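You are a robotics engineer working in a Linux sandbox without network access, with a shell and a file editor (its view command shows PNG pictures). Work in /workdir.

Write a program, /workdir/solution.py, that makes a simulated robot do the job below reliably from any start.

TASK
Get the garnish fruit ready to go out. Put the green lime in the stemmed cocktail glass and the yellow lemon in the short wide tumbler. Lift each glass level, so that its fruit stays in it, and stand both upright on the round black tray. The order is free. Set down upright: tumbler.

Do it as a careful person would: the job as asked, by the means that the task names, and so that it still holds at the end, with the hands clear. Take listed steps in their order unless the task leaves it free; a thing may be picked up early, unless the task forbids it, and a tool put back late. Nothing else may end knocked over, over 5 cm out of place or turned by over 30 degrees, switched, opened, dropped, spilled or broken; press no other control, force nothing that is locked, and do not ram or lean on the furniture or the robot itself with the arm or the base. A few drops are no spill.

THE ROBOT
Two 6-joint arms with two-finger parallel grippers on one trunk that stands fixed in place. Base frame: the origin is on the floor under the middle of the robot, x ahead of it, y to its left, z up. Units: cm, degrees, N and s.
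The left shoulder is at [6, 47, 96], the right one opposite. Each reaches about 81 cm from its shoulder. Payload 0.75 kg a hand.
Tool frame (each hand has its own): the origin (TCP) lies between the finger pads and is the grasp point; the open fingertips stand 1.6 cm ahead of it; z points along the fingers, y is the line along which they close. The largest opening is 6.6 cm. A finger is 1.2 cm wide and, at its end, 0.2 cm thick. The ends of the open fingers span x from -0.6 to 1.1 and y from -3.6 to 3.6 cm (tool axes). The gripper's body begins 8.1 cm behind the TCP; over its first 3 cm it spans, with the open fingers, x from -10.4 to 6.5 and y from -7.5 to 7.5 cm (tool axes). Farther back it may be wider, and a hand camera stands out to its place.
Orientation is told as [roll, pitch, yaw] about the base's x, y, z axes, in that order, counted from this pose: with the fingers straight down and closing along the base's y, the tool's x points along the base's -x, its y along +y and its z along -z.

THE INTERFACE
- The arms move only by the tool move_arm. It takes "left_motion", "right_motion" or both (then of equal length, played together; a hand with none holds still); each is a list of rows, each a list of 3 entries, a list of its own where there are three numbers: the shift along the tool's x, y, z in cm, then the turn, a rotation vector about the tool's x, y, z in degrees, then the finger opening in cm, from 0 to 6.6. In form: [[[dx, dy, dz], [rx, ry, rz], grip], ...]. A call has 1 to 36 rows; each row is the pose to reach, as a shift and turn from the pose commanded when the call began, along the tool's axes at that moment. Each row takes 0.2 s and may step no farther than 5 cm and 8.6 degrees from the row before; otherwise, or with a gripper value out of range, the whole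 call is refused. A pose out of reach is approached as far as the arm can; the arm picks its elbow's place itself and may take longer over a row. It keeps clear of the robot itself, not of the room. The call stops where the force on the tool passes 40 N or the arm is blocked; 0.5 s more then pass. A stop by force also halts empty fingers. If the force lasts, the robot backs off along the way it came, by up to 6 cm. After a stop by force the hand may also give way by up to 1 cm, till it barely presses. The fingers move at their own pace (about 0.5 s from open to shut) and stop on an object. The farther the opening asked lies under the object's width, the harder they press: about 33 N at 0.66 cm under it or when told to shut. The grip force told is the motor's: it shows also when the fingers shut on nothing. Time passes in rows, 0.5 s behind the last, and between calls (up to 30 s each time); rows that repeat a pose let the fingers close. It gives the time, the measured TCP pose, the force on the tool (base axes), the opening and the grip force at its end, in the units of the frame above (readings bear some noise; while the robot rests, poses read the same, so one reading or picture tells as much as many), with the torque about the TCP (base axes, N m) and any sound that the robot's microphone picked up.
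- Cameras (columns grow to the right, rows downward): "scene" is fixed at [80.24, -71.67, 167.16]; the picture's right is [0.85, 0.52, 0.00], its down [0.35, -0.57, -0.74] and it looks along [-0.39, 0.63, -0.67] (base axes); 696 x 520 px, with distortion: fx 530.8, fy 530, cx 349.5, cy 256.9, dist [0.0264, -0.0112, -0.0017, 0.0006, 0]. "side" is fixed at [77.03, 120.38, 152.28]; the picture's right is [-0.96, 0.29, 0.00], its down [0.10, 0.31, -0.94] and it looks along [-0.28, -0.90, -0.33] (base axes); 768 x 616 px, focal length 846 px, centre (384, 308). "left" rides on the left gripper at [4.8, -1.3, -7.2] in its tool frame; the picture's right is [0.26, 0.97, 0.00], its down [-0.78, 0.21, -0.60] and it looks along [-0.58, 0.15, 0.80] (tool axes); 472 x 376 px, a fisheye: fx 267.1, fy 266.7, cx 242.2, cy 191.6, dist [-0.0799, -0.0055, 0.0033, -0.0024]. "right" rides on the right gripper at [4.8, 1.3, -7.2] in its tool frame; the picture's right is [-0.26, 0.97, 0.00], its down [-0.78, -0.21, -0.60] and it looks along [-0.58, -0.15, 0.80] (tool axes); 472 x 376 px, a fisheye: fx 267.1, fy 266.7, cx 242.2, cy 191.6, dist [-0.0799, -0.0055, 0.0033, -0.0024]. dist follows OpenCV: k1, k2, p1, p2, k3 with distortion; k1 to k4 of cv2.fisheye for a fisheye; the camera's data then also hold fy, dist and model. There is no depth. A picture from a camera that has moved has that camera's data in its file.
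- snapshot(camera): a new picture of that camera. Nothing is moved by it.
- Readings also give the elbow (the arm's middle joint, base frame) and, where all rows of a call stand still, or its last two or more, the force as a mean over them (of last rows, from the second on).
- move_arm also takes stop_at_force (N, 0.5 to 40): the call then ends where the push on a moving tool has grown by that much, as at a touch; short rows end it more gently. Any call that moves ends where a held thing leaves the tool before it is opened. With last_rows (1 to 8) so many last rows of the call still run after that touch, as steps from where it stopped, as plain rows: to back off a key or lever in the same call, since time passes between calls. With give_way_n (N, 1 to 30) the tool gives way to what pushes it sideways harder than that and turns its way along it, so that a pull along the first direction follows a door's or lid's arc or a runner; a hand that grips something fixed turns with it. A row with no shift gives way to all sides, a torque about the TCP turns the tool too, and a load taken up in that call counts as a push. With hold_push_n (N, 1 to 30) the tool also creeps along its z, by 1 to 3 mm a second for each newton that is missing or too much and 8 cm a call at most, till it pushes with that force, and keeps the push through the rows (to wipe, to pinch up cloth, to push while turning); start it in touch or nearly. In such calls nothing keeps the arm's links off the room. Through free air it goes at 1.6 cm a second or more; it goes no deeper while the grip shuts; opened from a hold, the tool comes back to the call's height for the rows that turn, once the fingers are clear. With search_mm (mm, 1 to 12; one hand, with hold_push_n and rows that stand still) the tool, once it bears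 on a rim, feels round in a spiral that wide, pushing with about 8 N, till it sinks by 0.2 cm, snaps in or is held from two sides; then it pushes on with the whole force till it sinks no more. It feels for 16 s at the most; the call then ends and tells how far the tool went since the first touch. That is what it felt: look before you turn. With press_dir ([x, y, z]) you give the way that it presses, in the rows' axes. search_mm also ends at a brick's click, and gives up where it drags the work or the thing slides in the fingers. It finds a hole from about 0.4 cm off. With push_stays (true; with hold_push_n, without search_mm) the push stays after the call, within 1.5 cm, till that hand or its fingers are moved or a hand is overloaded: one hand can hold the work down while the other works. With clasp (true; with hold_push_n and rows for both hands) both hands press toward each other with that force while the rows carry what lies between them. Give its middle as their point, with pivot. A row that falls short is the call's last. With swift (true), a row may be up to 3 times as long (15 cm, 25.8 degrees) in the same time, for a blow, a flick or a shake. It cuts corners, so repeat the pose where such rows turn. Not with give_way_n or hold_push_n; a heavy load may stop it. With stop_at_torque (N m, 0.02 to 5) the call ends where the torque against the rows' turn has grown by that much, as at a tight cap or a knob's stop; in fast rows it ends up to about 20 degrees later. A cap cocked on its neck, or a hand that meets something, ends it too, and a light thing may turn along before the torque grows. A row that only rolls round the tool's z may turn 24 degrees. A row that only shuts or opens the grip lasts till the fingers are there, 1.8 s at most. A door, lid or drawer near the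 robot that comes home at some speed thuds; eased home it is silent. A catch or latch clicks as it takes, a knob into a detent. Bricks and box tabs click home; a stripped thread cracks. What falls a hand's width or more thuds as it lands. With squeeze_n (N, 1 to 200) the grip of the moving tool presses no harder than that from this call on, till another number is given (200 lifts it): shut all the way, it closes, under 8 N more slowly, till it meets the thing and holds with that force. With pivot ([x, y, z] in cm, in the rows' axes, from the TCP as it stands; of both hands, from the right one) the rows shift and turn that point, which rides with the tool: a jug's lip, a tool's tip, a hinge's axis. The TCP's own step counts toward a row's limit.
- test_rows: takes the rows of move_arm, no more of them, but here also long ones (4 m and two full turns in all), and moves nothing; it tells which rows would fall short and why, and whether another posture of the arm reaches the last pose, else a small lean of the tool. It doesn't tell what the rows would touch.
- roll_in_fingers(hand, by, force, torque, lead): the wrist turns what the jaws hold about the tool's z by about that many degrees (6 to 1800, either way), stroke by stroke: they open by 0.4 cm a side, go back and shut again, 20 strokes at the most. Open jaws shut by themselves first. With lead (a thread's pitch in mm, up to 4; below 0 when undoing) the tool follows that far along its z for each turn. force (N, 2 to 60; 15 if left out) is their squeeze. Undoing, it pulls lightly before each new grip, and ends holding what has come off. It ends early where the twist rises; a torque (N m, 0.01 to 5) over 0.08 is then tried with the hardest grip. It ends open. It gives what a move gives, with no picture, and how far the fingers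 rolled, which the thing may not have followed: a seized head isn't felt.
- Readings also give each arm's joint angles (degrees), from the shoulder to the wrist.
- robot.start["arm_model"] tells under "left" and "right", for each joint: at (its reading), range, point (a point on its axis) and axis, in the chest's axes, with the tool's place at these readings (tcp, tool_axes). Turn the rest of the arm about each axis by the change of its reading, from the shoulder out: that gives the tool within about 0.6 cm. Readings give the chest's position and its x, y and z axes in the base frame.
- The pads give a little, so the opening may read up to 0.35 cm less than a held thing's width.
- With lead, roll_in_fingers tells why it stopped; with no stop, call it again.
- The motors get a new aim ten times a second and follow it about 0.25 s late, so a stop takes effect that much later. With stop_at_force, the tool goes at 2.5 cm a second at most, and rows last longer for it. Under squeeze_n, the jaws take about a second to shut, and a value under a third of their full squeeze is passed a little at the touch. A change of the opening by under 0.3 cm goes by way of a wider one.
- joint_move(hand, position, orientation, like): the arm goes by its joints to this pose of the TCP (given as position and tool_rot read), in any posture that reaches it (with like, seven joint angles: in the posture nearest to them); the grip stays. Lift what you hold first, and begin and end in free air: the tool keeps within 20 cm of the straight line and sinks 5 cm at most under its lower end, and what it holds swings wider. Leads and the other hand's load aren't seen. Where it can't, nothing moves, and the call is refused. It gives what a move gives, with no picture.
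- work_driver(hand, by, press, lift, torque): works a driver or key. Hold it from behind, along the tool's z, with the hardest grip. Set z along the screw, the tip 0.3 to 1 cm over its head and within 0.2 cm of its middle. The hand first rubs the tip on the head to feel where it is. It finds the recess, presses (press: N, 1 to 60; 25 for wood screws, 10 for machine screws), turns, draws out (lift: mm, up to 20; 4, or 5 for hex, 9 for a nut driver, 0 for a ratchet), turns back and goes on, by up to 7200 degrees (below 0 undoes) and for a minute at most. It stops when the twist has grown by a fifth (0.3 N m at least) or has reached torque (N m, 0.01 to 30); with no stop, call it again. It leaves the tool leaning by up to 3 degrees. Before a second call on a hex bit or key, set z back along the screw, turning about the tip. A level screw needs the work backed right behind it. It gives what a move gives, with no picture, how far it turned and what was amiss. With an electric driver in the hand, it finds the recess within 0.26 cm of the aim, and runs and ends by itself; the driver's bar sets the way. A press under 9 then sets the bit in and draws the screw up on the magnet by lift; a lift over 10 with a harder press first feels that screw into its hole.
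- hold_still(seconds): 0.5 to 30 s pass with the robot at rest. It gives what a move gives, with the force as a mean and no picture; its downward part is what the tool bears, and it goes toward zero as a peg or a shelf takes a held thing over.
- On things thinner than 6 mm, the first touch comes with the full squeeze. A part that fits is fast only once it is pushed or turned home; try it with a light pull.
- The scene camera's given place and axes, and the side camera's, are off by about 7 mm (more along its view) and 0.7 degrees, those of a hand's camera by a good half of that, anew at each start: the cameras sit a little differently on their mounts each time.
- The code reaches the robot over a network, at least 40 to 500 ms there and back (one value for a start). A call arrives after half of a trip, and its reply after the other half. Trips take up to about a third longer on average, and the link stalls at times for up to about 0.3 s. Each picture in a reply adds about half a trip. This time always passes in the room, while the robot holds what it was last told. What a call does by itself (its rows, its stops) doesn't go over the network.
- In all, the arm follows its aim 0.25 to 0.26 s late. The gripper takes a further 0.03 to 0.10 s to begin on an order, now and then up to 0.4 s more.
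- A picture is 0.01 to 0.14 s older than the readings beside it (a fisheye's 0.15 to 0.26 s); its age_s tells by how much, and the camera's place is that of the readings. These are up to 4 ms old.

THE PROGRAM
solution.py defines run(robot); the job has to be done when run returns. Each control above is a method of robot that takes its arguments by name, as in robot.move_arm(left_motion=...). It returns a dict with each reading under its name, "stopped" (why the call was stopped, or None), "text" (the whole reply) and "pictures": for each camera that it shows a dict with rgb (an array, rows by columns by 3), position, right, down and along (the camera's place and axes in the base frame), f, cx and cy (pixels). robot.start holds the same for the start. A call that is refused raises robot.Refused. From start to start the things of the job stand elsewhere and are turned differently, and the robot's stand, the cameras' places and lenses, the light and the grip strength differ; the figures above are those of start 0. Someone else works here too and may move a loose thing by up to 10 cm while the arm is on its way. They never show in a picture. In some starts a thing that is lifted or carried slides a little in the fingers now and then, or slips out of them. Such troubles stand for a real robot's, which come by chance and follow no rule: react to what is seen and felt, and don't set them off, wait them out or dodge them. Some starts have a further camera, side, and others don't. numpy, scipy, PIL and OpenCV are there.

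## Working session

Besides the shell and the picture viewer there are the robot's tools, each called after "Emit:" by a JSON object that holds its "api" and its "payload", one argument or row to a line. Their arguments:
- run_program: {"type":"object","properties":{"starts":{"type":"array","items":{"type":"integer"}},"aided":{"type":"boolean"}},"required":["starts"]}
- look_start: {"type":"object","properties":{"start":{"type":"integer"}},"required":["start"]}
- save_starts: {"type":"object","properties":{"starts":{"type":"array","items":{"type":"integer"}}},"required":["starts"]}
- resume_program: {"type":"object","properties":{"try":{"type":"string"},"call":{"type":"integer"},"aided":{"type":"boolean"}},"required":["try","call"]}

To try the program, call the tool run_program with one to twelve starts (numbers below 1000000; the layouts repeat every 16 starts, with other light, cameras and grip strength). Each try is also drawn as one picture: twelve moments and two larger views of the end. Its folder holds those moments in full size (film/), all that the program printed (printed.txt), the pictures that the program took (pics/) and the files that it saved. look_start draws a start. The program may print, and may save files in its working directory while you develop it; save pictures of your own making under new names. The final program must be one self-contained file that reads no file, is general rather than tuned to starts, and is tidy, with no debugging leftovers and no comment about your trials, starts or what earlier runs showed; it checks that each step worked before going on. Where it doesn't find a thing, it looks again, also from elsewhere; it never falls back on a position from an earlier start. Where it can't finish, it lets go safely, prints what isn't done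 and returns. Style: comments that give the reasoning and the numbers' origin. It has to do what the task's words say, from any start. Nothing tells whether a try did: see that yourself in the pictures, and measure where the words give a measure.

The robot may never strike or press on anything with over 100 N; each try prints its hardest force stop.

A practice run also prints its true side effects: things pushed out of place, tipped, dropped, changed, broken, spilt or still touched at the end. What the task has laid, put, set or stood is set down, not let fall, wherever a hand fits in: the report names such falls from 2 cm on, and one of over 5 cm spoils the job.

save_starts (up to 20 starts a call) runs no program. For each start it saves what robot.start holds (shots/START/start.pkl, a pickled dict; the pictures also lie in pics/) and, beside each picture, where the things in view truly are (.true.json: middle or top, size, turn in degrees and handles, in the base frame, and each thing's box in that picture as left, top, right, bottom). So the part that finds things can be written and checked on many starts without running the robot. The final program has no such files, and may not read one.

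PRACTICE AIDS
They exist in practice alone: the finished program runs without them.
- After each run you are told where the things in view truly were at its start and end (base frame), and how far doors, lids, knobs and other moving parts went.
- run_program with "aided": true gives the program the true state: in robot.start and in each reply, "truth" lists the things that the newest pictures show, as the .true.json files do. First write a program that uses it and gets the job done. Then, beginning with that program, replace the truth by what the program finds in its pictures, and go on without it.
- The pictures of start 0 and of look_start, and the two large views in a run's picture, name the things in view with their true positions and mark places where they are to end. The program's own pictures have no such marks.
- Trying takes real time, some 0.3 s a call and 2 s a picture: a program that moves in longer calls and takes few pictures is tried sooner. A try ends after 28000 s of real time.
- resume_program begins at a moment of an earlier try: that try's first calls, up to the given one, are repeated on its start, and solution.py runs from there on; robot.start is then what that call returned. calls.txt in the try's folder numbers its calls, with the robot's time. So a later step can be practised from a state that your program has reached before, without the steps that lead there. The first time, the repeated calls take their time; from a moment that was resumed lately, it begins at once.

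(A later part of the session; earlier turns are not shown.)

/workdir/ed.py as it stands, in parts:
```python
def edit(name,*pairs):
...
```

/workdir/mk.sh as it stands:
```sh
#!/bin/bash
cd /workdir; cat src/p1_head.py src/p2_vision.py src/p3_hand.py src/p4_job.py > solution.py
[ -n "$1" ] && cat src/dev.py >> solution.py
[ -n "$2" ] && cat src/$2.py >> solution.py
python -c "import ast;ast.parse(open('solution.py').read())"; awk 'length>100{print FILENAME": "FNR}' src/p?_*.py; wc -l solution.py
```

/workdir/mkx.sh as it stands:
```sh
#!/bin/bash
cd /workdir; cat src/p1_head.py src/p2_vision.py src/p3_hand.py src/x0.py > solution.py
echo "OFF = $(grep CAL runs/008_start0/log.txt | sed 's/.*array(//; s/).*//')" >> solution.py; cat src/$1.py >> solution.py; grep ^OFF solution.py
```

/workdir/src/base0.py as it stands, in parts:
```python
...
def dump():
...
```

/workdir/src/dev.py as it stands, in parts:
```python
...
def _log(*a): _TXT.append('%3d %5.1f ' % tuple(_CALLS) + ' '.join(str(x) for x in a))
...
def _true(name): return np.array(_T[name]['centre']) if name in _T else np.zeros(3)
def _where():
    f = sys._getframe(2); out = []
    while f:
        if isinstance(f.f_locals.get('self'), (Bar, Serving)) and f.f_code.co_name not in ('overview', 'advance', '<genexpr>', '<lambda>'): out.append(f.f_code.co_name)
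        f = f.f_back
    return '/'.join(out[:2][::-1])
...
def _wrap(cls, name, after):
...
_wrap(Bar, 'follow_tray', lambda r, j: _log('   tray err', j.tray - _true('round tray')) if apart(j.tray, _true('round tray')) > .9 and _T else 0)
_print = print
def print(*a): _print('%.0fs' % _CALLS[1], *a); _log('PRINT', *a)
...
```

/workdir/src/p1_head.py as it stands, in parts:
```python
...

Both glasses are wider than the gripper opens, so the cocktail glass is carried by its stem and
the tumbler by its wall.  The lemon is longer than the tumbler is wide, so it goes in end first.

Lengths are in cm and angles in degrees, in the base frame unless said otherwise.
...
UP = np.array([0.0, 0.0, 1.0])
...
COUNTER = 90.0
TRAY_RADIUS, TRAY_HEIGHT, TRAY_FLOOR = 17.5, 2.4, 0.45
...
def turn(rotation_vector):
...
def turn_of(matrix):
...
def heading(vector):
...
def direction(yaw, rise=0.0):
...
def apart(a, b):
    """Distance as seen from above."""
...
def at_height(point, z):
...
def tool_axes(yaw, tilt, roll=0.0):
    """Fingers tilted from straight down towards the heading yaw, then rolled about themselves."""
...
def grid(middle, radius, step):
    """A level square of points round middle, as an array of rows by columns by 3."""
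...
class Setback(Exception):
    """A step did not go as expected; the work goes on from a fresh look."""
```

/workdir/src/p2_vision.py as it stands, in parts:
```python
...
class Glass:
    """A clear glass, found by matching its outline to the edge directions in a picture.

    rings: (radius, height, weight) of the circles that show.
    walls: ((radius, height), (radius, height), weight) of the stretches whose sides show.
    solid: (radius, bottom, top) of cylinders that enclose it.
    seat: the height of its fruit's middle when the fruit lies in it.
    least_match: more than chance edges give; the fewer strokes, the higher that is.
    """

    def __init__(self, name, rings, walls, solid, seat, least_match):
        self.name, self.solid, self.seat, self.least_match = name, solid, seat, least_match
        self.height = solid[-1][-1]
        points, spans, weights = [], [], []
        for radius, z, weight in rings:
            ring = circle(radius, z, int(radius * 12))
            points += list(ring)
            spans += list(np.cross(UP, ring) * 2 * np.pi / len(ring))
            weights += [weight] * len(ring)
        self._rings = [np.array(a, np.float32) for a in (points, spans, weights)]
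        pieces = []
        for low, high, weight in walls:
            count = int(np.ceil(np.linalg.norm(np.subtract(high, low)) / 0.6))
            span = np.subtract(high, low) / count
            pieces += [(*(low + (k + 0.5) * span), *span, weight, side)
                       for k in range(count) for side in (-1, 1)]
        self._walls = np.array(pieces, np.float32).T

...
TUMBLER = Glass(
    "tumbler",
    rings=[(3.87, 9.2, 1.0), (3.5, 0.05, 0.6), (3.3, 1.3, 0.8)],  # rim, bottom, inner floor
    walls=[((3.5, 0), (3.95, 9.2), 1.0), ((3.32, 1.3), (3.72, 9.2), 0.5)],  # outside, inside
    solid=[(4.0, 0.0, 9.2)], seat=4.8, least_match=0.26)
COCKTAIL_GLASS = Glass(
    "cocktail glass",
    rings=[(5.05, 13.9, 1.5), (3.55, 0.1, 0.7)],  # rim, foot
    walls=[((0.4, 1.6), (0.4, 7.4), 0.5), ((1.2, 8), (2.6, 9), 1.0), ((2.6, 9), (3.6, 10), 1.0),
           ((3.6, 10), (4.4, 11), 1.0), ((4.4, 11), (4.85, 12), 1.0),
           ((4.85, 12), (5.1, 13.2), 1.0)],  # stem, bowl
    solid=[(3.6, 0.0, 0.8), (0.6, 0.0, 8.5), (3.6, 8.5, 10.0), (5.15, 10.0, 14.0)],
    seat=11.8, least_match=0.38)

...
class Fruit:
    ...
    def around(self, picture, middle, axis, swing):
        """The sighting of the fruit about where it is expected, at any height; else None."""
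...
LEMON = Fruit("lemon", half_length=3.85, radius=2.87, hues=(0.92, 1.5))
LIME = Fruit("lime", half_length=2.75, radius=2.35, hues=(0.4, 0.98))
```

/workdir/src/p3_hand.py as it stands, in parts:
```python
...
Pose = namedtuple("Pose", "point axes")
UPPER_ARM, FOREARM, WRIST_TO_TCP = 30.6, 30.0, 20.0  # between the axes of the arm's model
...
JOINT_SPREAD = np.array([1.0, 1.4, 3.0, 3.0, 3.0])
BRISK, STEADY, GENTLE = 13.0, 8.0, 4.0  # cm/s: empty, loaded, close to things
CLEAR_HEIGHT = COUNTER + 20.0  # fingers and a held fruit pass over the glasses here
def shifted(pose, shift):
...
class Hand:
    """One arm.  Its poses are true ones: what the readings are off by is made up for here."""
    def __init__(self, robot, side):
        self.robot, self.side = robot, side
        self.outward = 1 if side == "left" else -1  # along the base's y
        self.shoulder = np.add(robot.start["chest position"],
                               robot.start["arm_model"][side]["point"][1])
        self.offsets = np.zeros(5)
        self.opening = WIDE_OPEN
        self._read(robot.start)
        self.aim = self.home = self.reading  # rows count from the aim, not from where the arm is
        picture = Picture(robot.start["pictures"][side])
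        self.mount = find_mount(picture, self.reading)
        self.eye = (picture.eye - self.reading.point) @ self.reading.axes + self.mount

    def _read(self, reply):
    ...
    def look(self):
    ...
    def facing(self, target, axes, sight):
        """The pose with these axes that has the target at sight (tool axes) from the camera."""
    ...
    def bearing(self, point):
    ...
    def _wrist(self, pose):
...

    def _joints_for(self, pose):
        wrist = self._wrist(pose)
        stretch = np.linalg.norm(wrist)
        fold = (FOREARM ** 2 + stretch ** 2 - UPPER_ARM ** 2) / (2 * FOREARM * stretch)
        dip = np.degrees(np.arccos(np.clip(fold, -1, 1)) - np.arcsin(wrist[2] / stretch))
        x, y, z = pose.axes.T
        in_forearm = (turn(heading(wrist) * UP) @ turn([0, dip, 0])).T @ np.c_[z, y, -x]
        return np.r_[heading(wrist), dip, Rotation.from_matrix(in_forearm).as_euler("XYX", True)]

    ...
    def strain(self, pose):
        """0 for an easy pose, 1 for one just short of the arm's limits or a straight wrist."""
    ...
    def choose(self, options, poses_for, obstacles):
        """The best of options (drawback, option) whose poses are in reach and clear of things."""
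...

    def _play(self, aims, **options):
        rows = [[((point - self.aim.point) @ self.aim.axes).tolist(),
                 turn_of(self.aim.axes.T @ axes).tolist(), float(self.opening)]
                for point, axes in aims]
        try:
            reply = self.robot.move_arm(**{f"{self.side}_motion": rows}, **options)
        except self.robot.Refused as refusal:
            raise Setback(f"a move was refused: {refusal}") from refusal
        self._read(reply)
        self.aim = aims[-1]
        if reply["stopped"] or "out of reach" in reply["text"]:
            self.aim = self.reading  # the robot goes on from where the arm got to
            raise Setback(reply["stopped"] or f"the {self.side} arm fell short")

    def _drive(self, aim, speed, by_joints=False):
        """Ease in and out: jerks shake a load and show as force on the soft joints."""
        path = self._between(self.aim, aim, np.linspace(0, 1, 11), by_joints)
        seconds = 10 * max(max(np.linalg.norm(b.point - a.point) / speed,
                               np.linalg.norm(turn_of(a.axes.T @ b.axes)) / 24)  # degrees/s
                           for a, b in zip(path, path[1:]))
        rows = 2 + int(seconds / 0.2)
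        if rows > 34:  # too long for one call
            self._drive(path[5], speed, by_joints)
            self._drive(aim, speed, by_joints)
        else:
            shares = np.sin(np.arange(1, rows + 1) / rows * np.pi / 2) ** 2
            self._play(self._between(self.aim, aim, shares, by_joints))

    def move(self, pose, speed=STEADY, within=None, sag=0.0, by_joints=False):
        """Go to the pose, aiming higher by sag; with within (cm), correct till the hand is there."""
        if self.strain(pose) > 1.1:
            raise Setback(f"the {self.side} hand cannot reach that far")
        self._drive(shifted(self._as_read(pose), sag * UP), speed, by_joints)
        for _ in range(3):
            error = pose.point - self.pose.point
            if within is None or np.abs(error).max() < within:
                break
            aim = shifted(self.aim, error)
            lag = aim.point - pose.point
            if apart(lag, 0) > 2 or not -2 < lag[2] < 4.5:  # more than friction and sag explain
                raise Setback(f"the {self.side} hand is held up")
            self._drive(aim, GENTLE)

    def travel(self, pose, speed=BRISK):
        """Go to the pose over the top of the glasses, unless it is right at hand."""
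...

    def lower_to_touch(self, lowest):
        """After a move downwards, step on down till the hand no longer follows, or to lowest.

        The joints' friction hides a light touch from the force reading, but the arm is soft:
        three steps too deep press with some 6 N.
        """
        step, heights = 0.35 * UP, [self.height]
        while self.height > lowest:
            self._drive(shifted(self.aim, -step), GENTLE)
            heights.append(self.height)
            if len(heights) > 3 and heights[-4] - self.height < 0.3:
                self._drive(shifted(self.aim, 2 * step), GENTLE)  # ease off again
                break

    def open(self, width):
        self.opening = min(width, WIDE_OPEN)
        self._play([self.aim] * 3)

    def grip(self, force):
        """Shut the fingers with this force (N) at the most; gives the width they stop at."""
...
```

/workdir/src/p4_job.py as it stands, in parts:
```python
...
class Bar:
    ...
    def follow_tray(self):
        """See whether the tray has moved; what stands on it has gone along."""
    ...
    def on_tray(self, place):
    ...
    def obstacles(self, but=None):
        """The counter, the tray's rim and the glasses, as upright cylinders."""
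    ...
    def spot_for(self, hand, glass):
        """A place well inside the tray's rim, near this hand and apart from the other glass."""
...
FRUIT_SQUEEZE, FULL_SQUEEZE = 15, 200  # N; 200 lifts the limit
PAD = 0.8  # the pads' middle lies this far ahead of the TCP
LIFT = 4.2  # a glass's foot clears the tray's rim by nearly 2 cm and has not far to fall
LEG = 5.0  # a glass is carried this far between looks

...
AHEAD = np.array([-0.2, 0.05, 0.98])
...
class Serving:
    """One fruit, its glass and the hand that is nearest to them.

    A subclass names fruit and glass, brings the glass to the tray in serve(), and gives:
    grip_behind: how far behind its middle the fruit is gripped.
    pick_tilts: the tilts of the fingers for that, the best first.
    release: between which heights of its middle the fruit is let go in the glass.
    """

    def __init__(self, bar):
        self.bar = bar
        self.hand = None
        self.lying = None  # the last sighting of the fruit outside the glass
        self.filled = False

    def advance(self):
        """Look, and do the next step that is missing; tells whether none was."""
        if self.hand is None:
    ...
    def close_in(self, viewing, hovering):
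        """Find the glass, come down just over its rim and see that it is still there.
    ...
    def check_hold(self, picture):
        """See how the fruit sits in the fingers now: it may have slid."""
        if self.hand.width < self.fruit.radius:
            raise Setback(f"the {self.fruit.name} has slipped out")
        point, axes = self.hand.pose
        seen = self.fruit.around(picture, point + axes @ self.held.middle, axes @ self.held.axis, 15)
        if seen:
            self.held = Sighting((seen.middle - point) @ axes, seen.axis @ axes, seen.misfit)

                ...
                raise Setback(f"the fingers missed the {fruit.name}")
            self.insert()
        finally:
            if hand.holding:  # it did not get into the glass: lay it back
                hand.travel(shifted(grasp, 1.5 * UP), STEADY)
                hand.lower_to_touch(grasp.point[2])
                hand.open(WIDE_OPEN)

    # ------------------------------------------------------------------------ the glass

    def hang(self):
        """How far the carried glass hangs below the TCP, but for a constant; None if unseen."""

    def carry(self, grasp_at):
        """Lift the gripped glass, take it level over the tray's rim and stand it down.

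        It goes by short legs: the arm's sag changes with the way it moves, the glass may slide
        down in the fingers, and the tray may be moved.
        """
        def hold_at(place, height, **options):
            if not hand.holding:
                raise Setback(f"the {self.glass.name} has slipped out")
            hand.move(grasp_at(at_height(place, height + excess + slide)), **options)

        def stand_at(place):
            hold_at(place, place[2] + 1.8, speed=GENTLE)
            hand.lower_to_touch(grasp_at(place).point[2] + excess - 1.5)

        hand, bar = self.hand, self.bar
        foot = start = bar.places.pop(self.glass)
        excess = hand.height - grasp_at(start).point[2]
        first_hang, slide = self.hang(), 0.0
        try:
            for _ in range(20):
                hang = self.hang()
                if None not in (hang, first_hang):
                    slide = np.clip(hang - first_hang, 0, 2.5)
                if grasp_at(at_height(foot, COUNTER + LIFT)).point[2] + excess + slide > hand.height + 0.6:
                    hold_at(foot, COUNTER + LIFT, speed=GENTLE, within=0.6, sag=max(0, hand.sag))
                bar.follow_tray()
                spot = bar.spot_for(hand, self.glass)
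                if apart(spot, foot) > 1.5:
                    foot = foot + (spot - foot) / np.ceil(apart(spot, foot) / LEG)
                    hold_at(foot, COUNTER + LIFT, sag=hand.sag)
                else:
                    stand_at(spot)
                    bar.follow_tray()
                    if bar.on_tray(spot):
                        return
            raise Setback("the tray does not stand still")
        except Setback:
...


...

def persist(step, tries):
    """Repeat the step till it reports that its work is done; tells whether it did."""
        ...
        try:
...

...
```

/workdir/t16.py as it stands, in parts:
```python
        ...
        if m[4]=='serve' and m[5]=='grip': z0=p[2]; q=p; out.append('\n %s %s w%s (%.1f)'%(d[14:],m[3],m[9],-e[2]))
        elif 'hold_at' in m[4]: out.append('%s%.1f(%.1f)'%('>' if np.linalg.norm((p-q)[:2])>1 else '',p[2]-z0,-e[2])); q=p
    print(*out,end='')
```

```bash
cd /workdir && cat > src/x3.py <<'EOF'
import pickle
def run(robot):
    rng = np.random.default_rng(0); D = []
    class P:
        start = robot.start; Refused = robot.Refused
        def move_arm(s, **k): s.last = robot.move_arm(**k); return s.last
    p = P()
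    for side in ('left', 'right'):
        h = Hand(p, side); point = h.pose.point; tilt = 20; sw = 0
        for i in range(45):
            for _ in range(1000):
                q = point + rng.normal(size=3) * rng.choice([1, 3, 6]) * rng.choice([[1, 1, 0], [0, 0, 1], [1, 1, 1]])
                if i == 0: q = np.array([45, 30 * h.outward, 116.])
                t = tilt + rng.normal() * rng.choice([0, 6]); s = sw + rng.normal() * rng.choice([0, 8])
                pose = Pose(q, tool_axes(h.bearing(q) + s, t))
                if 112 < q[2] < 124 and 35 < q[0] < 70 and 15 < q[1] * h.outward < 45 and h.strain(pose) < .7 and 5 < t < 50 and abs(s) < 35: break
            point, tilt, sw = q, t, s
            speed = rng.choice([4., 8.])
            try: h.move(pose, speed)
            except Setback as e: print(e)
            D.append((side, speed, tuple(h.aim), tuple(h.reading), p.last[side + '_joint angles'], h.shoulder))
            if i % 5 == 4:
                h._play([h.aim] * 3); D.append((side, 0, tuple(h.aim), tuple(h.reading), p.last[side + '_joint angles'], h.shoulder))
        h.travel(h.home)
    pickle.dump(D, open('fr.pkl', 'wb'))
EOF
./mkx.sh x3
```

```text
OFF = [-0.21,  0.11,  0.58,  1.66,  0.43]
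```

Emit:
{"api": "run_program", "payload": {
  "starts": [0,2,13],
  "aided": true
}}

```text
start 0: the program ran to its end; ended at 175 s after 110 calls; force stops 0; side effects: none; picture: runs/017_start0/film.png
truly, at the start (base frame, cm): lime middle [48.1, -21.9, 92.3], turned 10.0 degrees; cocktail glass middle [64.2, -32.6, 97.0], turned 32.0 degrees; lemon middle [53.8, 31.3, 92.8], turned -168.0 degrees; tumbler middle [66.7, 25.4, 94.6], turned 123.0 degrees; round tray middle [56.0, 0.0, 91.3], turned -90.0 degrees; plastic cup middle [50.0, 66.0, 94.4], turned -90.0 degrees; sponge middle [47.0, -66.0, 91.6]; plastic cup middle [46.0, 76.0, 94.4], turned 60.0 degrees; plastic cup middle [61.0, 66.0, 94.4], turned 10.0 degrees; plastic cup middle [57.0, 75.0, 94.4], turned -40.0 degrees
truly, at the end (base frame, cm): lime middle [48.1, -21.9, 92.3], turned 10.0 degrees; cocktail glass middle [64.2, -32.6, 97.0], turned 32.0 degrees; lemon middle [53.8, 31.3, 92.8], turned -168.0 degrees; tumbler middle [66.7, 25.4, 94.6], turned 123.0 degrees; round tray middle [56.0, 0.0, 91.3], turned -90.0 degrees; sponge middle [47.0, -66.0, 91.6]; plastic cup middle [50.0, 66.0, 94.4], turned -90.0 degrees; plastic cup middle [46.0, 76.0, 94.4], turned 60.0 degrees; plastic cup middle [61.0, 66.0, 94.4], turned 10.0 degrees; plastic cup middle [57.0, 75.0, 94.4], turned -40.0 degrees
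truly, parts that move: lane two send button slides from 0 (shut) to 2 (open) mm: -0 at the start, -0 to -0 on the way, -0 at the end; lane three send button slides from 0 (shut) to 2 (open) mm: -0 at the start, -0 to -0 on the way, -0 at the end; lane five send button slides from 0 (shut) to 2 (open) mm: -0 at the start, -0 to -0 on the way, -0 at the end; lane four send button slides from 0 (shut) to 2 (open) mm: -0 at the start, -0 to -0 on the way, -0 at the end

start 2: the program ran to its end; ended at 177 s after 110 calls; force stops 0; side effects: none; picture: runs/017_start2/film.png
truly, at the start (base frame, cm): lime middle [39.9, -25.8, 92.3], turned 13.0 degrees; cocktail glass middle [51.6, -33.9, 97.0], turned -154.0 degrees; lemon middle [43.9, 25.9, 92.8], turned -106.0 degrees; tumbler middle [59.0, 30.5, 94.6], turned -67.0 degrees; round tray middle [43.4, -1.8, 91.2], turned 92.0 degrees; plastic cup middle [45.0, 66.0, 94.4], turned -90.0 degrees; sponge middle [42.0, -66.0, 91.6]; plastic cup middle [41.0, 76.0, 94.4], turned 60.0 degrees; plastic cup middle [56.0, 66.0, 94.4], turned 10.0 degrees; plastic cup middle [52.0, 75.0, 94.4], turned -40.0 degrees
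truly, at the end (base frame, cm): lime middle [39.9, -25.8, 92.3], turned 13.0 degrees; cocktail glass middle [51.6, -33.9, 97.0], turned -154.0 degrees; lemon middle [43.9, 25.9, 92.8], turned -106.0 degrees; tumbler middle [59.0, 30.5, 94.6], turned -67.0 degrees; round tray middle [43.4, -1.8, 91.2], turned 92.0 degrees; plastic cup middle [45.0, 66.0, 94.4], turned -90.0 degrees; sponge middle [42.0, -66.0, 91.6]; plastic cup middle [41.0, 76.0, 94.4], turned 60.0 degrees; plastic cup middle [56.0, 66.0, 94.4], turned 10.0 degrees; plastic cup middle [52.0, 75.0, 94.4], turned -40.0 degrees
truly, parts that move: lane two send button slides from 0 (shut) to 2 (open) mm: -0 at the start, -0 to -0 on the way, -0 at the end; lane three send button slides from 0 (shut) to 2 (open) mm: -0 at the start, -0 to -0 on the way, -0 at the end; lane one send button slides from 0 (shut) to 2 (open) mm: -0 at the start, -0 to -0 on the way, -0 at the end; lane four send button slides from 0 (shut) to 2 (open) mm: -0 at the start, -0 to -0 on the way, -0 at the end; lane five send button slides from 0 (shut) to 2 (open) mm: -0 at the start, -0 to -0 on the way, -0 at the end; lane six send button slides from 0 (shut) to 2 (open) mm: -0 at the start, -0 to -0 on the way, -0 at the end

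start 13: the program ran to its end; ended at 176 s after 110 calls; force stops 0; side effects: none; picture: runs/017_start13/film.png
truly, at the start (base frame, cm): lime middle [46.0, -23.1, 92.3], turned -29.0 degrees; cocktail glass middle [60.3, -29.2, 97.0], turned -157.0 degrees; lemon middle [45.3, 33.5, 92.8], turned -39.0 degrees; tumbler middle [60.1, 37.2, 94.6], turned -167.0 degrees; round tray middle [51.0, 5.0, 91.3], turned -90.0 degrees; sponge middle [42.0, -61.0, 91.6]; plastic cup middle [45.0, 71.0, 94.4], turned -90.0 degrees; plastic cup middle [56.0, 71.0, 94.4], turned 10.0 degrees; plastic cup middle [41.0, 81.0, 94.4], turned 60.0 degrees
truly, at the end (base frame, cm): lime middle [46.0, -23.1, 92.3], turned -29.0 degrees; cocktail glass middle [60.3, -29.2, 97.0], turned -157.0 degrees; lemon middle [45.3, 33.5, 92.8], turned -39.0 degrees; tumbler middle [60.1, 37.2, 94.6], turned -167.0 degrees; round tray middle [51.0, 5.0, 91.3], turned -90.0 degrees; sponge middle [42.0, -61.0, 91.6]; plastic cup middle [45.0, 71.0, 94.4], turned -90.0 degrees; plastic cup middle [56.0, 71.0, 94.4], turned 10.0 degrees; plastic cup middle [41.0, 81.0, 94.4], turned 60.0 degrees; coaster middle [45.0, -82.0, 91.5], turned -76.0 degrees
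truly, parts that move: lane two send button slides from 0 (shut) to 2 (open) mm: -0 at the start, -0 to -0 on the way, -0 at the end; lane three send button slides from 0 (shut) to 2 (open) mm: -0 at the start, -0 to -0 on the way, -0 at the end; lane four send button slides from 0 (shut) to 2 (open) mm: -0 at the start, -0 to -0 on the way, -0 at the end; lane five send button slides from 0 (shut) to 2 (open) mm: -0 at the start, -0 to -0 on the way, -0 at the end; lane six send button slides from 0 (shut) to 2 (open) mm: -0 at the start, -0 to -0 on the way, -0 at the end
```

```bash
cd /workdir && cat > t17.py <<'EOF'
import pickle, numpy as np
exec(open('src/p1_head.py').read()+open('src/p2_vision.py').read()+open('src/p3_hand.py').read())
import matplotlib; matplotlib.use('Agg'); import matplotlib.pyplot as plt
fig,ax=plt.subplots(6,6,figsize=(15,11))
def six(h,pose):
    j=h._joints_for(pose); w=h._wrist(pose); s=np.linalg.norm(w)
    rise=np.degrees(np.arcsin(w[2]/s)+np.arccos((UPPER_ARM**2+s*s-FOREARM**2)/(2*UPPER_ARM*s)))
    sh=90-rise
    return np.r_[j[0],sh,j[1]-sh+90,j[2:]]
row=0
for st in (0,2,13):
    D=pickle.load(open(f'runs/017_start{st}/fr.pkl','rb'))
    for side in('left','right'):
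        d=[x for x in D if x[0]==side]; h=Hand.__new__(Hand); h.shoulder=d[0][5]
        A=np.array([six(h,Pose(*x[2])) for x in d]); R=np.array([six(h,Pose(*x[3])) for x in d]); sp=np.array([x[1] for x in d])
        E=R-A; dq=A[1:]-R[:-1]
        for j in range(6):
            ax[row,j].scatter(np.clip(dq[:,j],-8,8),E[1:,j],c=sp[1:],s=10); ax[row,j].grid()
        row+=1
plt.tight_layout(); plt.savefig('v/fr.png',dpi=80)
EOF
python t17.py 2>&1 | tail -3
```

```text
    import matplotlib; matplotlib.use('Agg'); import matplotlib.pyplot as plt
    ^^^^^^^^^^^^^^^^^
ModuleNotFoundError: No module named 'matplotlib'
```

```bash
cd /workdir && python - <<'EOF'
s=open('t17.py').read()
s=s.replace("import matplotlib; matplotlib.use('Agg'); import matplotlib.pyplot as plt\nfig,ax=plt.subplots(6,6,figsize=(15,11))\n","")
s=s[:s.index("        for j in range(6):")]+"""        out=[]
        for j in range(6):
            e=E[1:,j]; p=e[(np.diff(R[:,j])>.5)]; n=e[(np.diff(R[:,j])<-.5)]
            out.append('%5.2f±%.2f/%5.2f±%.2f'%(p.mean(),p.std(),n.mean(),n.std()))
        print(st,side[0],*out,sep=' | ')
        if st==0:
            for j in (1,2):
                o=np.argsort(dq[:,j]); print('   ',' '.join('%.1f:%.2f'%(dq[k,j],E[1:][k,j]) for k in o[::2]))
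"""
open('t17.py','w').write(s)
EOF
python t17.py
```

```text
0 | l | -0.31±0.12/-0.05±0.09 | -0.09±0.14/ 1.76±0.33 | -0.54±0.24/ 0.29±0.24 |  0.31±0.16/ 0.63±0.20 | -0.01±0.15/ 0.49±0.23 | -0.43±0.18/ 0.07±0.17
    -12.4:1.45 -5.9:2.05 -4.7:1.85 -4.3:1.30 -4.0:2.19 -3.0:2.38 -2.8:2.10 -2.2:2.03 -2.2:1.26 -2.1:1.42 -1.7:1.69 -1.4:1.38 -1.3:1.22 -0.8:0.91 -0.8:0.72 -0.6:0.57 -0.4:0.40 -0.2:0.26 0.0:0.01 0.2:-0.32 0.2:-0.21 0.3:-0.28 0.3:-0.30 0.7:0.15 1.5:-0.23 2.6:-0.20 15.5:-0.06
    -27.1:0.19 -8.2:-0.04 -7.7:-0.06 -4.6:0.25 -2.1:0.40 -1.6:0.34 -1.2:0.48 -0.8:-0.00 -0.5:0.40 -0.3:0.08 -0.0:0.15 0.3:-0.22 0.4:-0.36 0.6:-0.51 0.7:-0.42 1.1:-0.63 1.4:-0.37 1.9:-0.43 2.2:-0.74 2.7:-0.38 3.7:-0.29 5.5:-0.19 6.5:-0.71 6.9:-0.68 9.6:-0.95 10.2:-0.66 17.9:-0.42
0 | r |  0.08±0.09/ 0.31±0.12 | -0.21±0.13/ 1.72±0.32 | -0.50±0.27/ 0.39±0.16 | -0.57±0.20/-0.29±0.14 | -0.07±0.16/ 0.38±0.23 |  0.00±0.20/ 0.30±0.20
    -14.1:2.05 -8.7:1.84 -5.5:1.68 -4.5:1.87 -3.9:1.64 -3.1:2.22 -2.9:1.58 -2.1:1.75 -1.7:1.62 -1.6:1.59 -1.4:1.25 -1.2:1.32 -0.6:0.58 -0.6:0.61 0.2:-0.07 0.2:-0.17 0.3:-0.22 0.5:-0.27 0.6:-0.25 0.9:-0.12 1.5:-0.44 2.3:-0.42 3.2:-0.04 3.5:-0.32 4.5:-0.19 6.1:-0.16 6.7:-0.19
    -13.0:0.46 -10.4:0.49 -8.2:0.39 -7.7:0.39 -6.3:0.00 -4.8:0.24 -3.5:0.44 -2.9:0.38 -2.1:0.27 -0.5:0.40 -0.3:0.27 -0.0:0.04 0.1:0.04 0.4:-0.35 0.5:-0.62 0.8:-0.56 0.9:-0.02 1.1:-0.51 1.9:-0.23 2.0:-0.51 3.0:-0.20 3.9:-1.10 5.7:-0.64 6.9:-0.55 9.0:-0.27 11.0:-0.72 25.5:-0.68
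2 | l | -0.28±0.11/-0.02±0.13 | -0.10±0.18/ 1.71±0.32 | -0.44±0.20/ 0.50±0.25 |  0.15±0.11/ 0.64±0.20 | -0.10±0.19/ 0.39±0.24 | -0.28±0.16/ 0.24±0.13
2 | r |  0.09±0.09/ 0.40±0.11 | -0.35±0.11/ 1.68±0.25 | -0.39±0.30/ 0.54±0.23 | -0.72±0.20/-0.33±0.15 | -0.09±0.21/ 0.42±0.25 | -0.10±0.16/ 0.48±0.20
13 | l | -0.34±0.13/-0.13±0.13 | -0.20±0.20/ 1.68±0.32 | -0.54±0.26/ 0.42±0.29 |  0.24±0.18/ 0.59±0.19 | -0.09±0.27/ 0.44±0.23 | -0.32±0.20/ 0.14±0.19
13 | r |  0.09±0.11/ 0.35±0.10 | -0.34±0.16/ 1.63±0.19 | -0.37±0.28/ 0.47±0.24 | -0.60±0.20/-0.35±0.13 | -0.14±0.18/ 0.40±0.23 | -0.07±0.12/ 0.35±0.24
```

```bash
cd /workdir && python - <<'EOF'
s=open('t17.py').read()
s=s[:s.index("        out=[]")].replace("row=0","ALL=[]")+"""        r=np.array([apart(x[3][0],h.shoulder) for x in d]); rw=np.array([apart(h._wrist(Pose(*x[3])),0) for x in d])
        ALL.append(np.c_[np.diff(R,axis=0),E[1:],r[1:],rw[1:],sp[1:],R[1:,1]])
X=np.vstack(ALL)
for j in (1,2,4):
  for sg in (1,-1):
    x=X[X[:,j]*sg>.5]; e=x[:,6+j]
    arm=x[:,12]-(j==2)*30.6*np.sin(np.radians(x[:,15]))
    for name,F in (('const',np.c_[np.ones(len(x))]),('arm',np.c_[arm]),('arm+1',np.c_[arm,np.ones(len(x))]),('rw+1',np.c_[x[:,13],np.ones(len(x))]),('arm,dq,1',np.c_[arm,np.minimum(abs(x[:,j]),8),np.ones(len(x))])):
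        c=np.linalg.lstsq(F,e,rcond=None)[0]; print(j,sg,name,c.round(3),(e-F@c).std().round(2),end=' | ')
    print()
print(X[X[:,14]==0][:,:6].std(0))
"""
exec(s)
EOF
```

```text
1 1 const [-0.249] 0.18 | 1 1 arm [-0.006] 0.19 | 1 1 arm+1 [ 0.016 -0.929] 0.17 | 1 1 rw+1 [ 0.023 -1.105] 0.15 | 1 1 arm,dq,1 [ 0.017 -0.007 -0.957] 0.17 | 
1 -1 const [1.698] 0.3 | 1 -1 arm [0.04] 0.22 | 1 -1 arm+1 [ 0.065 -1.047] 0.2 | 1 -1 rw+1 [ 0.06  -0.448] 0.15 | 1 -1 arm,dq,1 [ 6.50e-02  1.00e-03 -1.06e+00] 0.2 | 
2 1 const [-0.464] 0.27 | 2 1 arm [-0.013] 0.27 | 2 1 arm+1 [ 0.008 -0.757] 0.27 | 2 1 rw+1 [-0.02   0.242] 0.25 | 2 1 arm,dq,1 [ 0.01  -0.019 -0.736] 0.26 | 
2 -1 const [0.435] 0.25 | 2 -1 arm [0.012] 0.24 | 2 -1 arm+1 [ 0.021 -0.308] 0.24 | 2 -1 rw+1 [-0.007  0.671] 0.25 | 2 -1 arm,dq,1 [ 0.023  0.01  -0.424] 0.24 | 
4 1 const [-0.085] 0.2 | 4 1 arm [-0.002] 0.2 | 4 1 arm+1 [-0.005  0.118] 0.2 | 4 1 rw+1 [-0.001 -0.059] 0.2 | 4 1 arm,dq,1 [ 0.007 -0.027 -0.246] 0.19 | 
4 -1 const [0.421] 0.24 | 4 -1 arm [0.01] 0.23 | 4 -1 arm+1 [ 0.024 -0.6  ] 0.22 | 4 -1 rw+1 [0.01  0.043] 0.23 | 4 -1 arm,dq,1 [ 0.018  0.026 -0.453] 0.21 | 
[0.054161   0.08252178 0.14850152 0.10020138 0.11035651 0.09465324]
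```

```bash
cd /workdir && cat ed.py && mkdir -p old && cp src/p?_*.py old/ && python - <<'EOF'
from ed import edit
edit('p1_head',
("""Both glasses are wider than the gripper opens, so the cocktail glass is carried by its stem and
the tumbler by its wall.  The lemon is longer than the tumbler is wide, so it goes in end first.
""","""Both glasses are wider than the gripper opens, so they are pinched by the wall.  (Held by its
stem, the cocktail glass is top-heavy and keels over if the grip gives; hanging, it lands on its
foot.)  The lemon is longer than the tumbler is wide, so it goes in end first.
"""))
edit('p3_hand',
("BRISK, STEADY, GENTLE = 13.0, 8.0, 4.0","BRISK, STEADY, GENTLE = 11.0, 8.0, 4.0"),
("""        self.aim = self.home = self.reading  # rows count from the aim, not from where the arm is
""","""        self.aim = self.command = self.home = self.reading
        self.drag = np.zeros(2)  # which way friction acts in shoulder and elbow, from -1 to 1
"""),
("    def _joints_for(self, pose):","        x, y, z = pose.axes.T\n",'''    def _arm_angles(self, pose):
        """The upper arm's lean from the vertical and the elbow's bend."""
        wrist = self._wrist(pose)
        stretch = np.linalg.norm(wrist)
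        at_shoulder, at_wrist = (
            np.arccos(np.clip((near ** 2 + stretch ** 2 - far ** 2) / (2 * near * stretch), -1, 1))
            for near, far in ((UPPER_ARM, FOREARM), (FOREARM, UPPER_ARM)))
        return np.degrees([np.arccos(wrist[2] / stretch) - at_shoulder, at_shoulder + at_wrist])

    def _joints_for(self, pose):
        wrist, dip = self._wrist(pose), self._arm_angles(pose).sum() - 90
'''),
("    def _play(self, aims, **options):","    def _drive(self",'''    def _aim_at(self, aim):
        """Set the command ahead of the aim by as much as weight and friction hold the arm back.

        The angles are measured lags of the empty arm; the shoulder's grow with its reach.
        """
        lean, _ = angles = self._arm_angles(aim)
        turning = np.clip(6 * (angles - self._arm_angles(self.aim)), -1, 1)
        self.drag = np.clip(self.drag + turning, -1, 1)
        yaw, reach = heading(self._wrist(aim)), apart(self._wrist(aim), 0)
        leads = self.drag * [0.3 + 0.018 * reach, 0.4] + [0.8 - 0.042 * reach, 0]
        joints = (self.shoulder, self.shoulder + UPPER_ARM * direction(yaw, 90 - lean))
        point, axes = self.aim = aim
        for lead, joint in zip(leads, joints):
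            swing = turn(lead * direction(yaw + 90))
            point, axes = joint + swing @ (point - joint), swing @ axes
        self.command = Pose(point, axes)
        return self.command

    def _play(self, aims, **options):
        last_aim, origin = self.aim, self.command  # rows count from the last command
        rows = [[((point - origin.point) @ origin.axes).tolist(),
                 turn_of(origin.axes.T @ axes).tolist(), float(self.opening)]
                for point, axes in map(self._aim_at, aims)]
        try:
            reply = self.robot.move_arm(**{f"{self.side}_motion": rows}, **options)
        except self.robot.Refused as refusal:
            self.aim, self.command = last_aim, origin
            raise Setback(f"a move was refused: {refusal}") from refusal
        self._read(reply)
        if reply["stopped"] or "out of reach" in reply["text"]:
            self.aim = self.command = self.reading  # the robot goes on from where the arm got to
            raise Setback(reply["stopped"] or f"the {self.side} arm fell short")

'''),
("/ 24)  # degrees/s","/ 21)  # degrees/s"),
('''"""Go to the pose, aiming higher by sag; with within (cm), correct till the hand is there."""''','''"""Go to the pose, aiming higher by sag; correct till the hand is within so many cm."""'''),
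("not -2 < lag[2] < 4.5:  # more than friction and sag explain","not -2 < lag[2] < 3:  # more than friction and load explain"),
("    def lower_to_touch(","    def open(",'''    def lower_to_touch(self, lowest):
        """Step down till the hand no longer follows, or to lowest.

        The joints' friction hides a light touch from the force reading, but the arm is soft:
        two steps too deep press with some 4 N.
        """
        step, free_sag = 0.35 * UP, max(self.sag, -0.2)
        while self.height > lowest:
            if self.sag < free_sag - 0.65:
                self._drive(shifted(self.aim, step), GENTLE)  # ease off again
                break
            self._drive(shifted(self.aim, -step), GENTLE)

'''))
edit('p2_vision',
("""    seat: the height of its fruit's middle""","""    pinch: its wall's radius and outward lean where the fingers pinch it.
    seat: the height of its fruit's middle"""),
("""solid, seat, least_match):
        self.name, self.solid, self.seat, self.least_match = name, solid, seat, least_match
        self.height = solid[-1][-1]""","""solid, pinch, seat, least_match):
        self.name, self.solid, self.pinch, self.seat = name, solid, pinch, seat
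        self.height, self.least_match = solid[-1][-1], least_match"""),
("9.2)], seat=4.8","9.2)], pinch=(3.75, 3), seat=4.8"),
("    seat=11.8,","    pinch=(4.9, 11), seat=11.8,"))
s=open('src/p4_job.py').read()
a=s.index("    # ------------------------------------------------------------------------ the glass"); b=s.index("def persist(")
s=s[:a]+'''    # ------------------------------------------------------------------------ the glass

    def wall_grasp(self, foot, way, out=0.0):
        """The glass's wall between the fingertips, or the hand drawn out along the wall.

        way: the hand's swing off the arm's line, its tilt, and the glass's side (1 is left).
        """
        (swing, tilt, side), (radius, lean) = way, self.glass.pinch
        yaw = self.hand.bearing(foot) + swing
        leaning = turn(-lean * side * direction(yaw))
        axes = leaning @ tool_axes(yaw, tilt)
        wall = foot + radius * direction(yaw + 90 * side) + (self.glass.height - BITE / 2) * UP
        behind_tips = BITE / 2 / np.cos(np.radians(tilt))
        return Pose(wall + axes @ [-0.4, 0, behind_tips - 1.6] + out * leaning @ UP, axes)

    def way_for(self, foot):
        """The steepest way to pinch the glass that reaches both its place and the tray."""
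        hand, spot = self.hand, self.bar.spot_for(self.hand, self.glass)
        options = [(abs(swing) / 30 + (tilt - 15) / 8 + 2 * (side != self.side * hand.outward),
                    (swing, tilt, side))
                   for swing, tilt, side in product((-30, 0, 30), range(15, 56, 4), (-1, 1))]
        return hand.choose(options, lambda way: [self.wall_grasp(place, way, out)
                                                 for place in (foot, spot) for out in (0, 7)],
                           self.bar.obstacles(but=self.glass))

    def serve(self):
        """Pinch the glass's wall, carry it to the tray and let go."""
        hand, glass = self.hand, self.glass

        def viewing(foot):
            axes = self.wall_grasp(foot, self.way_for(foot)).axes
            return hand.facing(foot + 0.65 * glass.height * UP, axes, (10 + glass.height) * AHEAD)

        def hovering(_, foot):
            hand.opening = 2.4
            return self.wall_grasp(foot, self.way_for(foot), BITE + 1.3)

        _, foot = self.close_in(viewing, hovering)
        way = self.way_for(foot)
        grasp = self.wall_grasp(foot, way)
        self.side = -self.side  # should this fail, the fruit may be leaning on that wall
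        try:
            hand.move(self.wall_grasp(foot, way, BITE - 1), GENTLE, within=0.3)
            hand.open(1.0)  # close along the wall, the inner finger slips past the fruit
            hand.move(grasp, GENTLE, sag=hand.sag)
            if hand.height > grasp.point[2] + 1:
                raise Setback(f"the finger does not get past the {self.fruit.name}")
            if not 0.15 < hand.grip(FULL_SQUEEZE) < 1.4:
                raise Setback(f"the fingers missed the wall of the {glass.name}")
            Load(self, way).deliver()
        finally:
            hand.open(self.let_go)
            hand.move(shifted(hand.pose, self.wall_grasp(foot, way, 7).point - grasp.point), GENTLE)


class Load:
    """A filled glass that has just been pinched, on its way to the tray."""

    def __init__(self, serving, way):
        self.serving, self.way = serving, way
        self.bar, self.hand, self.glass = serving.bar, serving.hand, serving.glass
        self.place = self.bar.places.pop(self.glass)
        point, axes = self.hand.pose
        self.seat = (self.place + self.glass.seat * UP - point) @ axes  # in the tool frame
        self.hang = self.first_hang = point[2] - self.place[2]  # of the foot below the TCP
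        self.first_depth = self.fruit_depth()

    def fruit_depth(self):
        """How far the fruit lies below the hand's camera, or None.

        The glass distorts its size, so this goes by the slope of the line of sight.
        """
        point, axes = self.hand.pose
        picture, seat = self.hand.look(), point + axes @ self.seat
        seen = self.serving.fruit.around(picture, seat, UP, 40)
        if seen is None:
            return None
        sight = seen.middle - picture.eye
        return -sight[2] * apart(seat, picture.eye) / apart(sight, 0)

    def follow_slide(self):
        depth = self.fruit_depth()
        if None not in (depth, self.first_depth):
            self.hang = self.first_hang + np.clip(depth - self.first_depth, 0, BITE)

    def hold_over(self, place, height, speed=GENTLE, within=None):
        """Hold the glass level, with its foot at this height over the place."""
        point, axes = self.serving.wall_grasp(place, self.way)
        self.hand.move(Pose(at_height(point, height + self.hang), axes), speed, within,
                       sag=max(0, self.hand.sag))
        self.place = place
        if not self.hand.holding:
            raise Setback(f"the {self.glass.name} has slipped out")

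    def stand_down(self):
        ground = self.bar.ground(self.place)[2]
        self.hold_over(self.place, ground + 1)
        self.hand.lower_to_touch(ground + self.first_hang - 1.5)

    def cross(self):
        """Go by short legs, as the glass may slide down and the tray may be moved."""
        for _ in range(20):
            if self.hand.height - self.hang < COUNTER + LIFT - 0.6:
                self.hold_over(self.place, COUNTER + LIFT, within=0.5)
            else:
                self.bar.follow_tray()
                rest = self.bar.spot_for(self.hand, self.glass) - self.place
                if apart(rest, 0) < 1.5:
                    return
                leg = rest / np.ceil(apart(rest, 0) / LEG)
                self.hold_over(self.place + leg, COUNTER + LIFT, STEADY)
            self.follow_slide()
        raise Setback(f"the {self.glass.name} does not get to the tray")

    def deliver(self):
        """Stand the glass on the tray; failing that, back where it was."""
        origin = self.place
        try:
            for _ in range(3):
                self.cross()
                self.stand_down()
                self.bar.follow_tray()
                if self.bar.on_tray(self.place):
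                    return
            raise Setback("the tray does not stand still")
        except Setback:
            if self.hand.holding:
                with suppress(Setback):
                    for place in (self.place, origin):
                        self.hold_over(place, COUNTER + LIFT + 0.5, STEADY, within=0.6)
                self.stand_down()
            raise
        finally:
            self.bar.places[self.glass] = self.bar.ground(self.place)


class LemonInTumbler(Serving):
    fruit, glass = LEMON, TUMBLER
    # Gripped at a slant, camera uppermost, the lemon stands on end once the hand tilts forward.
    # Held behind its middle, it is more than half inside when the fingers meet the rim.
    grip_behind, pick_tilts = 1.2, (-40, -45, -35, -50, -30, -25, -20)
    release = (TUMBLER.height + 0.3, 6.0)
    let_go = 1.2

    def slant(self, axes):
        """By how much the lemon is off the vertical."""
        return np.degrees(np.arccos(min(1, abs(axes[2] @ self.held.axis))))


class LimeInCocktailGlass(Serving):
    fruit, glass = LIME, COCKTAIL_GLASS
    grip_behind, pick_tilts = 0.0, (0, 15, -15, 30, -30)
    release = (COCKTAIL_GLASS.seat + 1.6, COCKTAIL_GLASS.seat + 0.4)
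    let_go = 1.8

    def slant(self, axes):
        """By how much the fingers are off the vertical: the steeper, the deeper they fit in."""
        return np.degrees(np.arccos(-axes[2, 2]))


'''+s[b:]
open('src/p4_job.py','w').write(s)
edit('p4_job',
("LIFT = 4.2  # a glass's foot clears the tray's rim by nearly 2 cm and has not far to fall\n","BITE = 2.7  # pinching a glass, the fingertips reach this far below its rim\nLIFT = TRAY_HEIGHT + 1.5  # a glass's foot clears the tray's rim and has not far to fall\n"),
("    A subclass names fruit and glass, brings the glass to the tray in serve(), and gives:","    A subclass names fruit and glass, and gives:"),
("""is let go in the glass.
""","""is let go in the glass.
    let_go: how wide the fingers have room to open on the filled glass's wall.
    slant(axes): how ill a turn of the hand suits putting the fruit in, in degrees.
"""),
("""        self.filled = False

""","""        self.held = None  # the same in the fingers, in the tool frame
        self.filled = False
        self.side = 1  # which wall is pinched: 1 for the one away from the robot's middle

"""),
("""        seen = self.fruit.around(picture, point + axes @ self.held.middle, axes @ self.held.axis, 15)
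""","""        middle, axis, _ = self.held
        seen = self.fruit.around(picture, point + axes @ middle, axes @ axis, 15)
"""))
s=open('src/dev.py').read()
s=s.replace("(Bar, Serving))","(Bar, Serving, Load))")
s=s.replace("_print = print","_wrap(Load, 'follow_slide', lambda r, l: _log('   hang %.1f first %.1f true %.1f' % (l.hang, l.first_hang, l.hand.height - _true(l.glass.name)[2] + l.glass.height / 2)))\n_print = print")
open('src/dev.py','w').write(s)
EOF
sed -i "s/'hold_at'/'hold_over'/" t16.py; ./mk.sh dev; sed -n '/def _joints_for/,/def _as_read/p' src/p3_hand.py
```

```text
def edit(name,*pairs):
    p=f'/workdir/src/{name}.py'; s=open(p).read()
    for e in pairs:
        if len(e)==2:
            assert s.count(e[0])==1,(s.count(e[0]),e[0]); s=s.replace(*e)
        else:
            assert s.count(e[0])==1,(s.count(e[0]),e[0]); a=s.index(e[0]); b=s.index(e[1],a); s=s[:a]+e[2]+s[b:]
    open(p,'w').write(s)
1482 solution.py
    def _joints_for(self, pose):
        wrist, dip = self._wrist(pose), self._arm_angles(pose).sum() - 90
        x, y, z = pose.axes.T
        in_forearm = (turn(heading(wrist) * UP) @ turn([0, dip, 0])).T @ np.c_[z, y, -x]
        return np.r_[heading(wrist), dip, Rotation.from_matrix(in_forearm).as_euler("XYX", True)]

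    def _as_read(self, pose):
```

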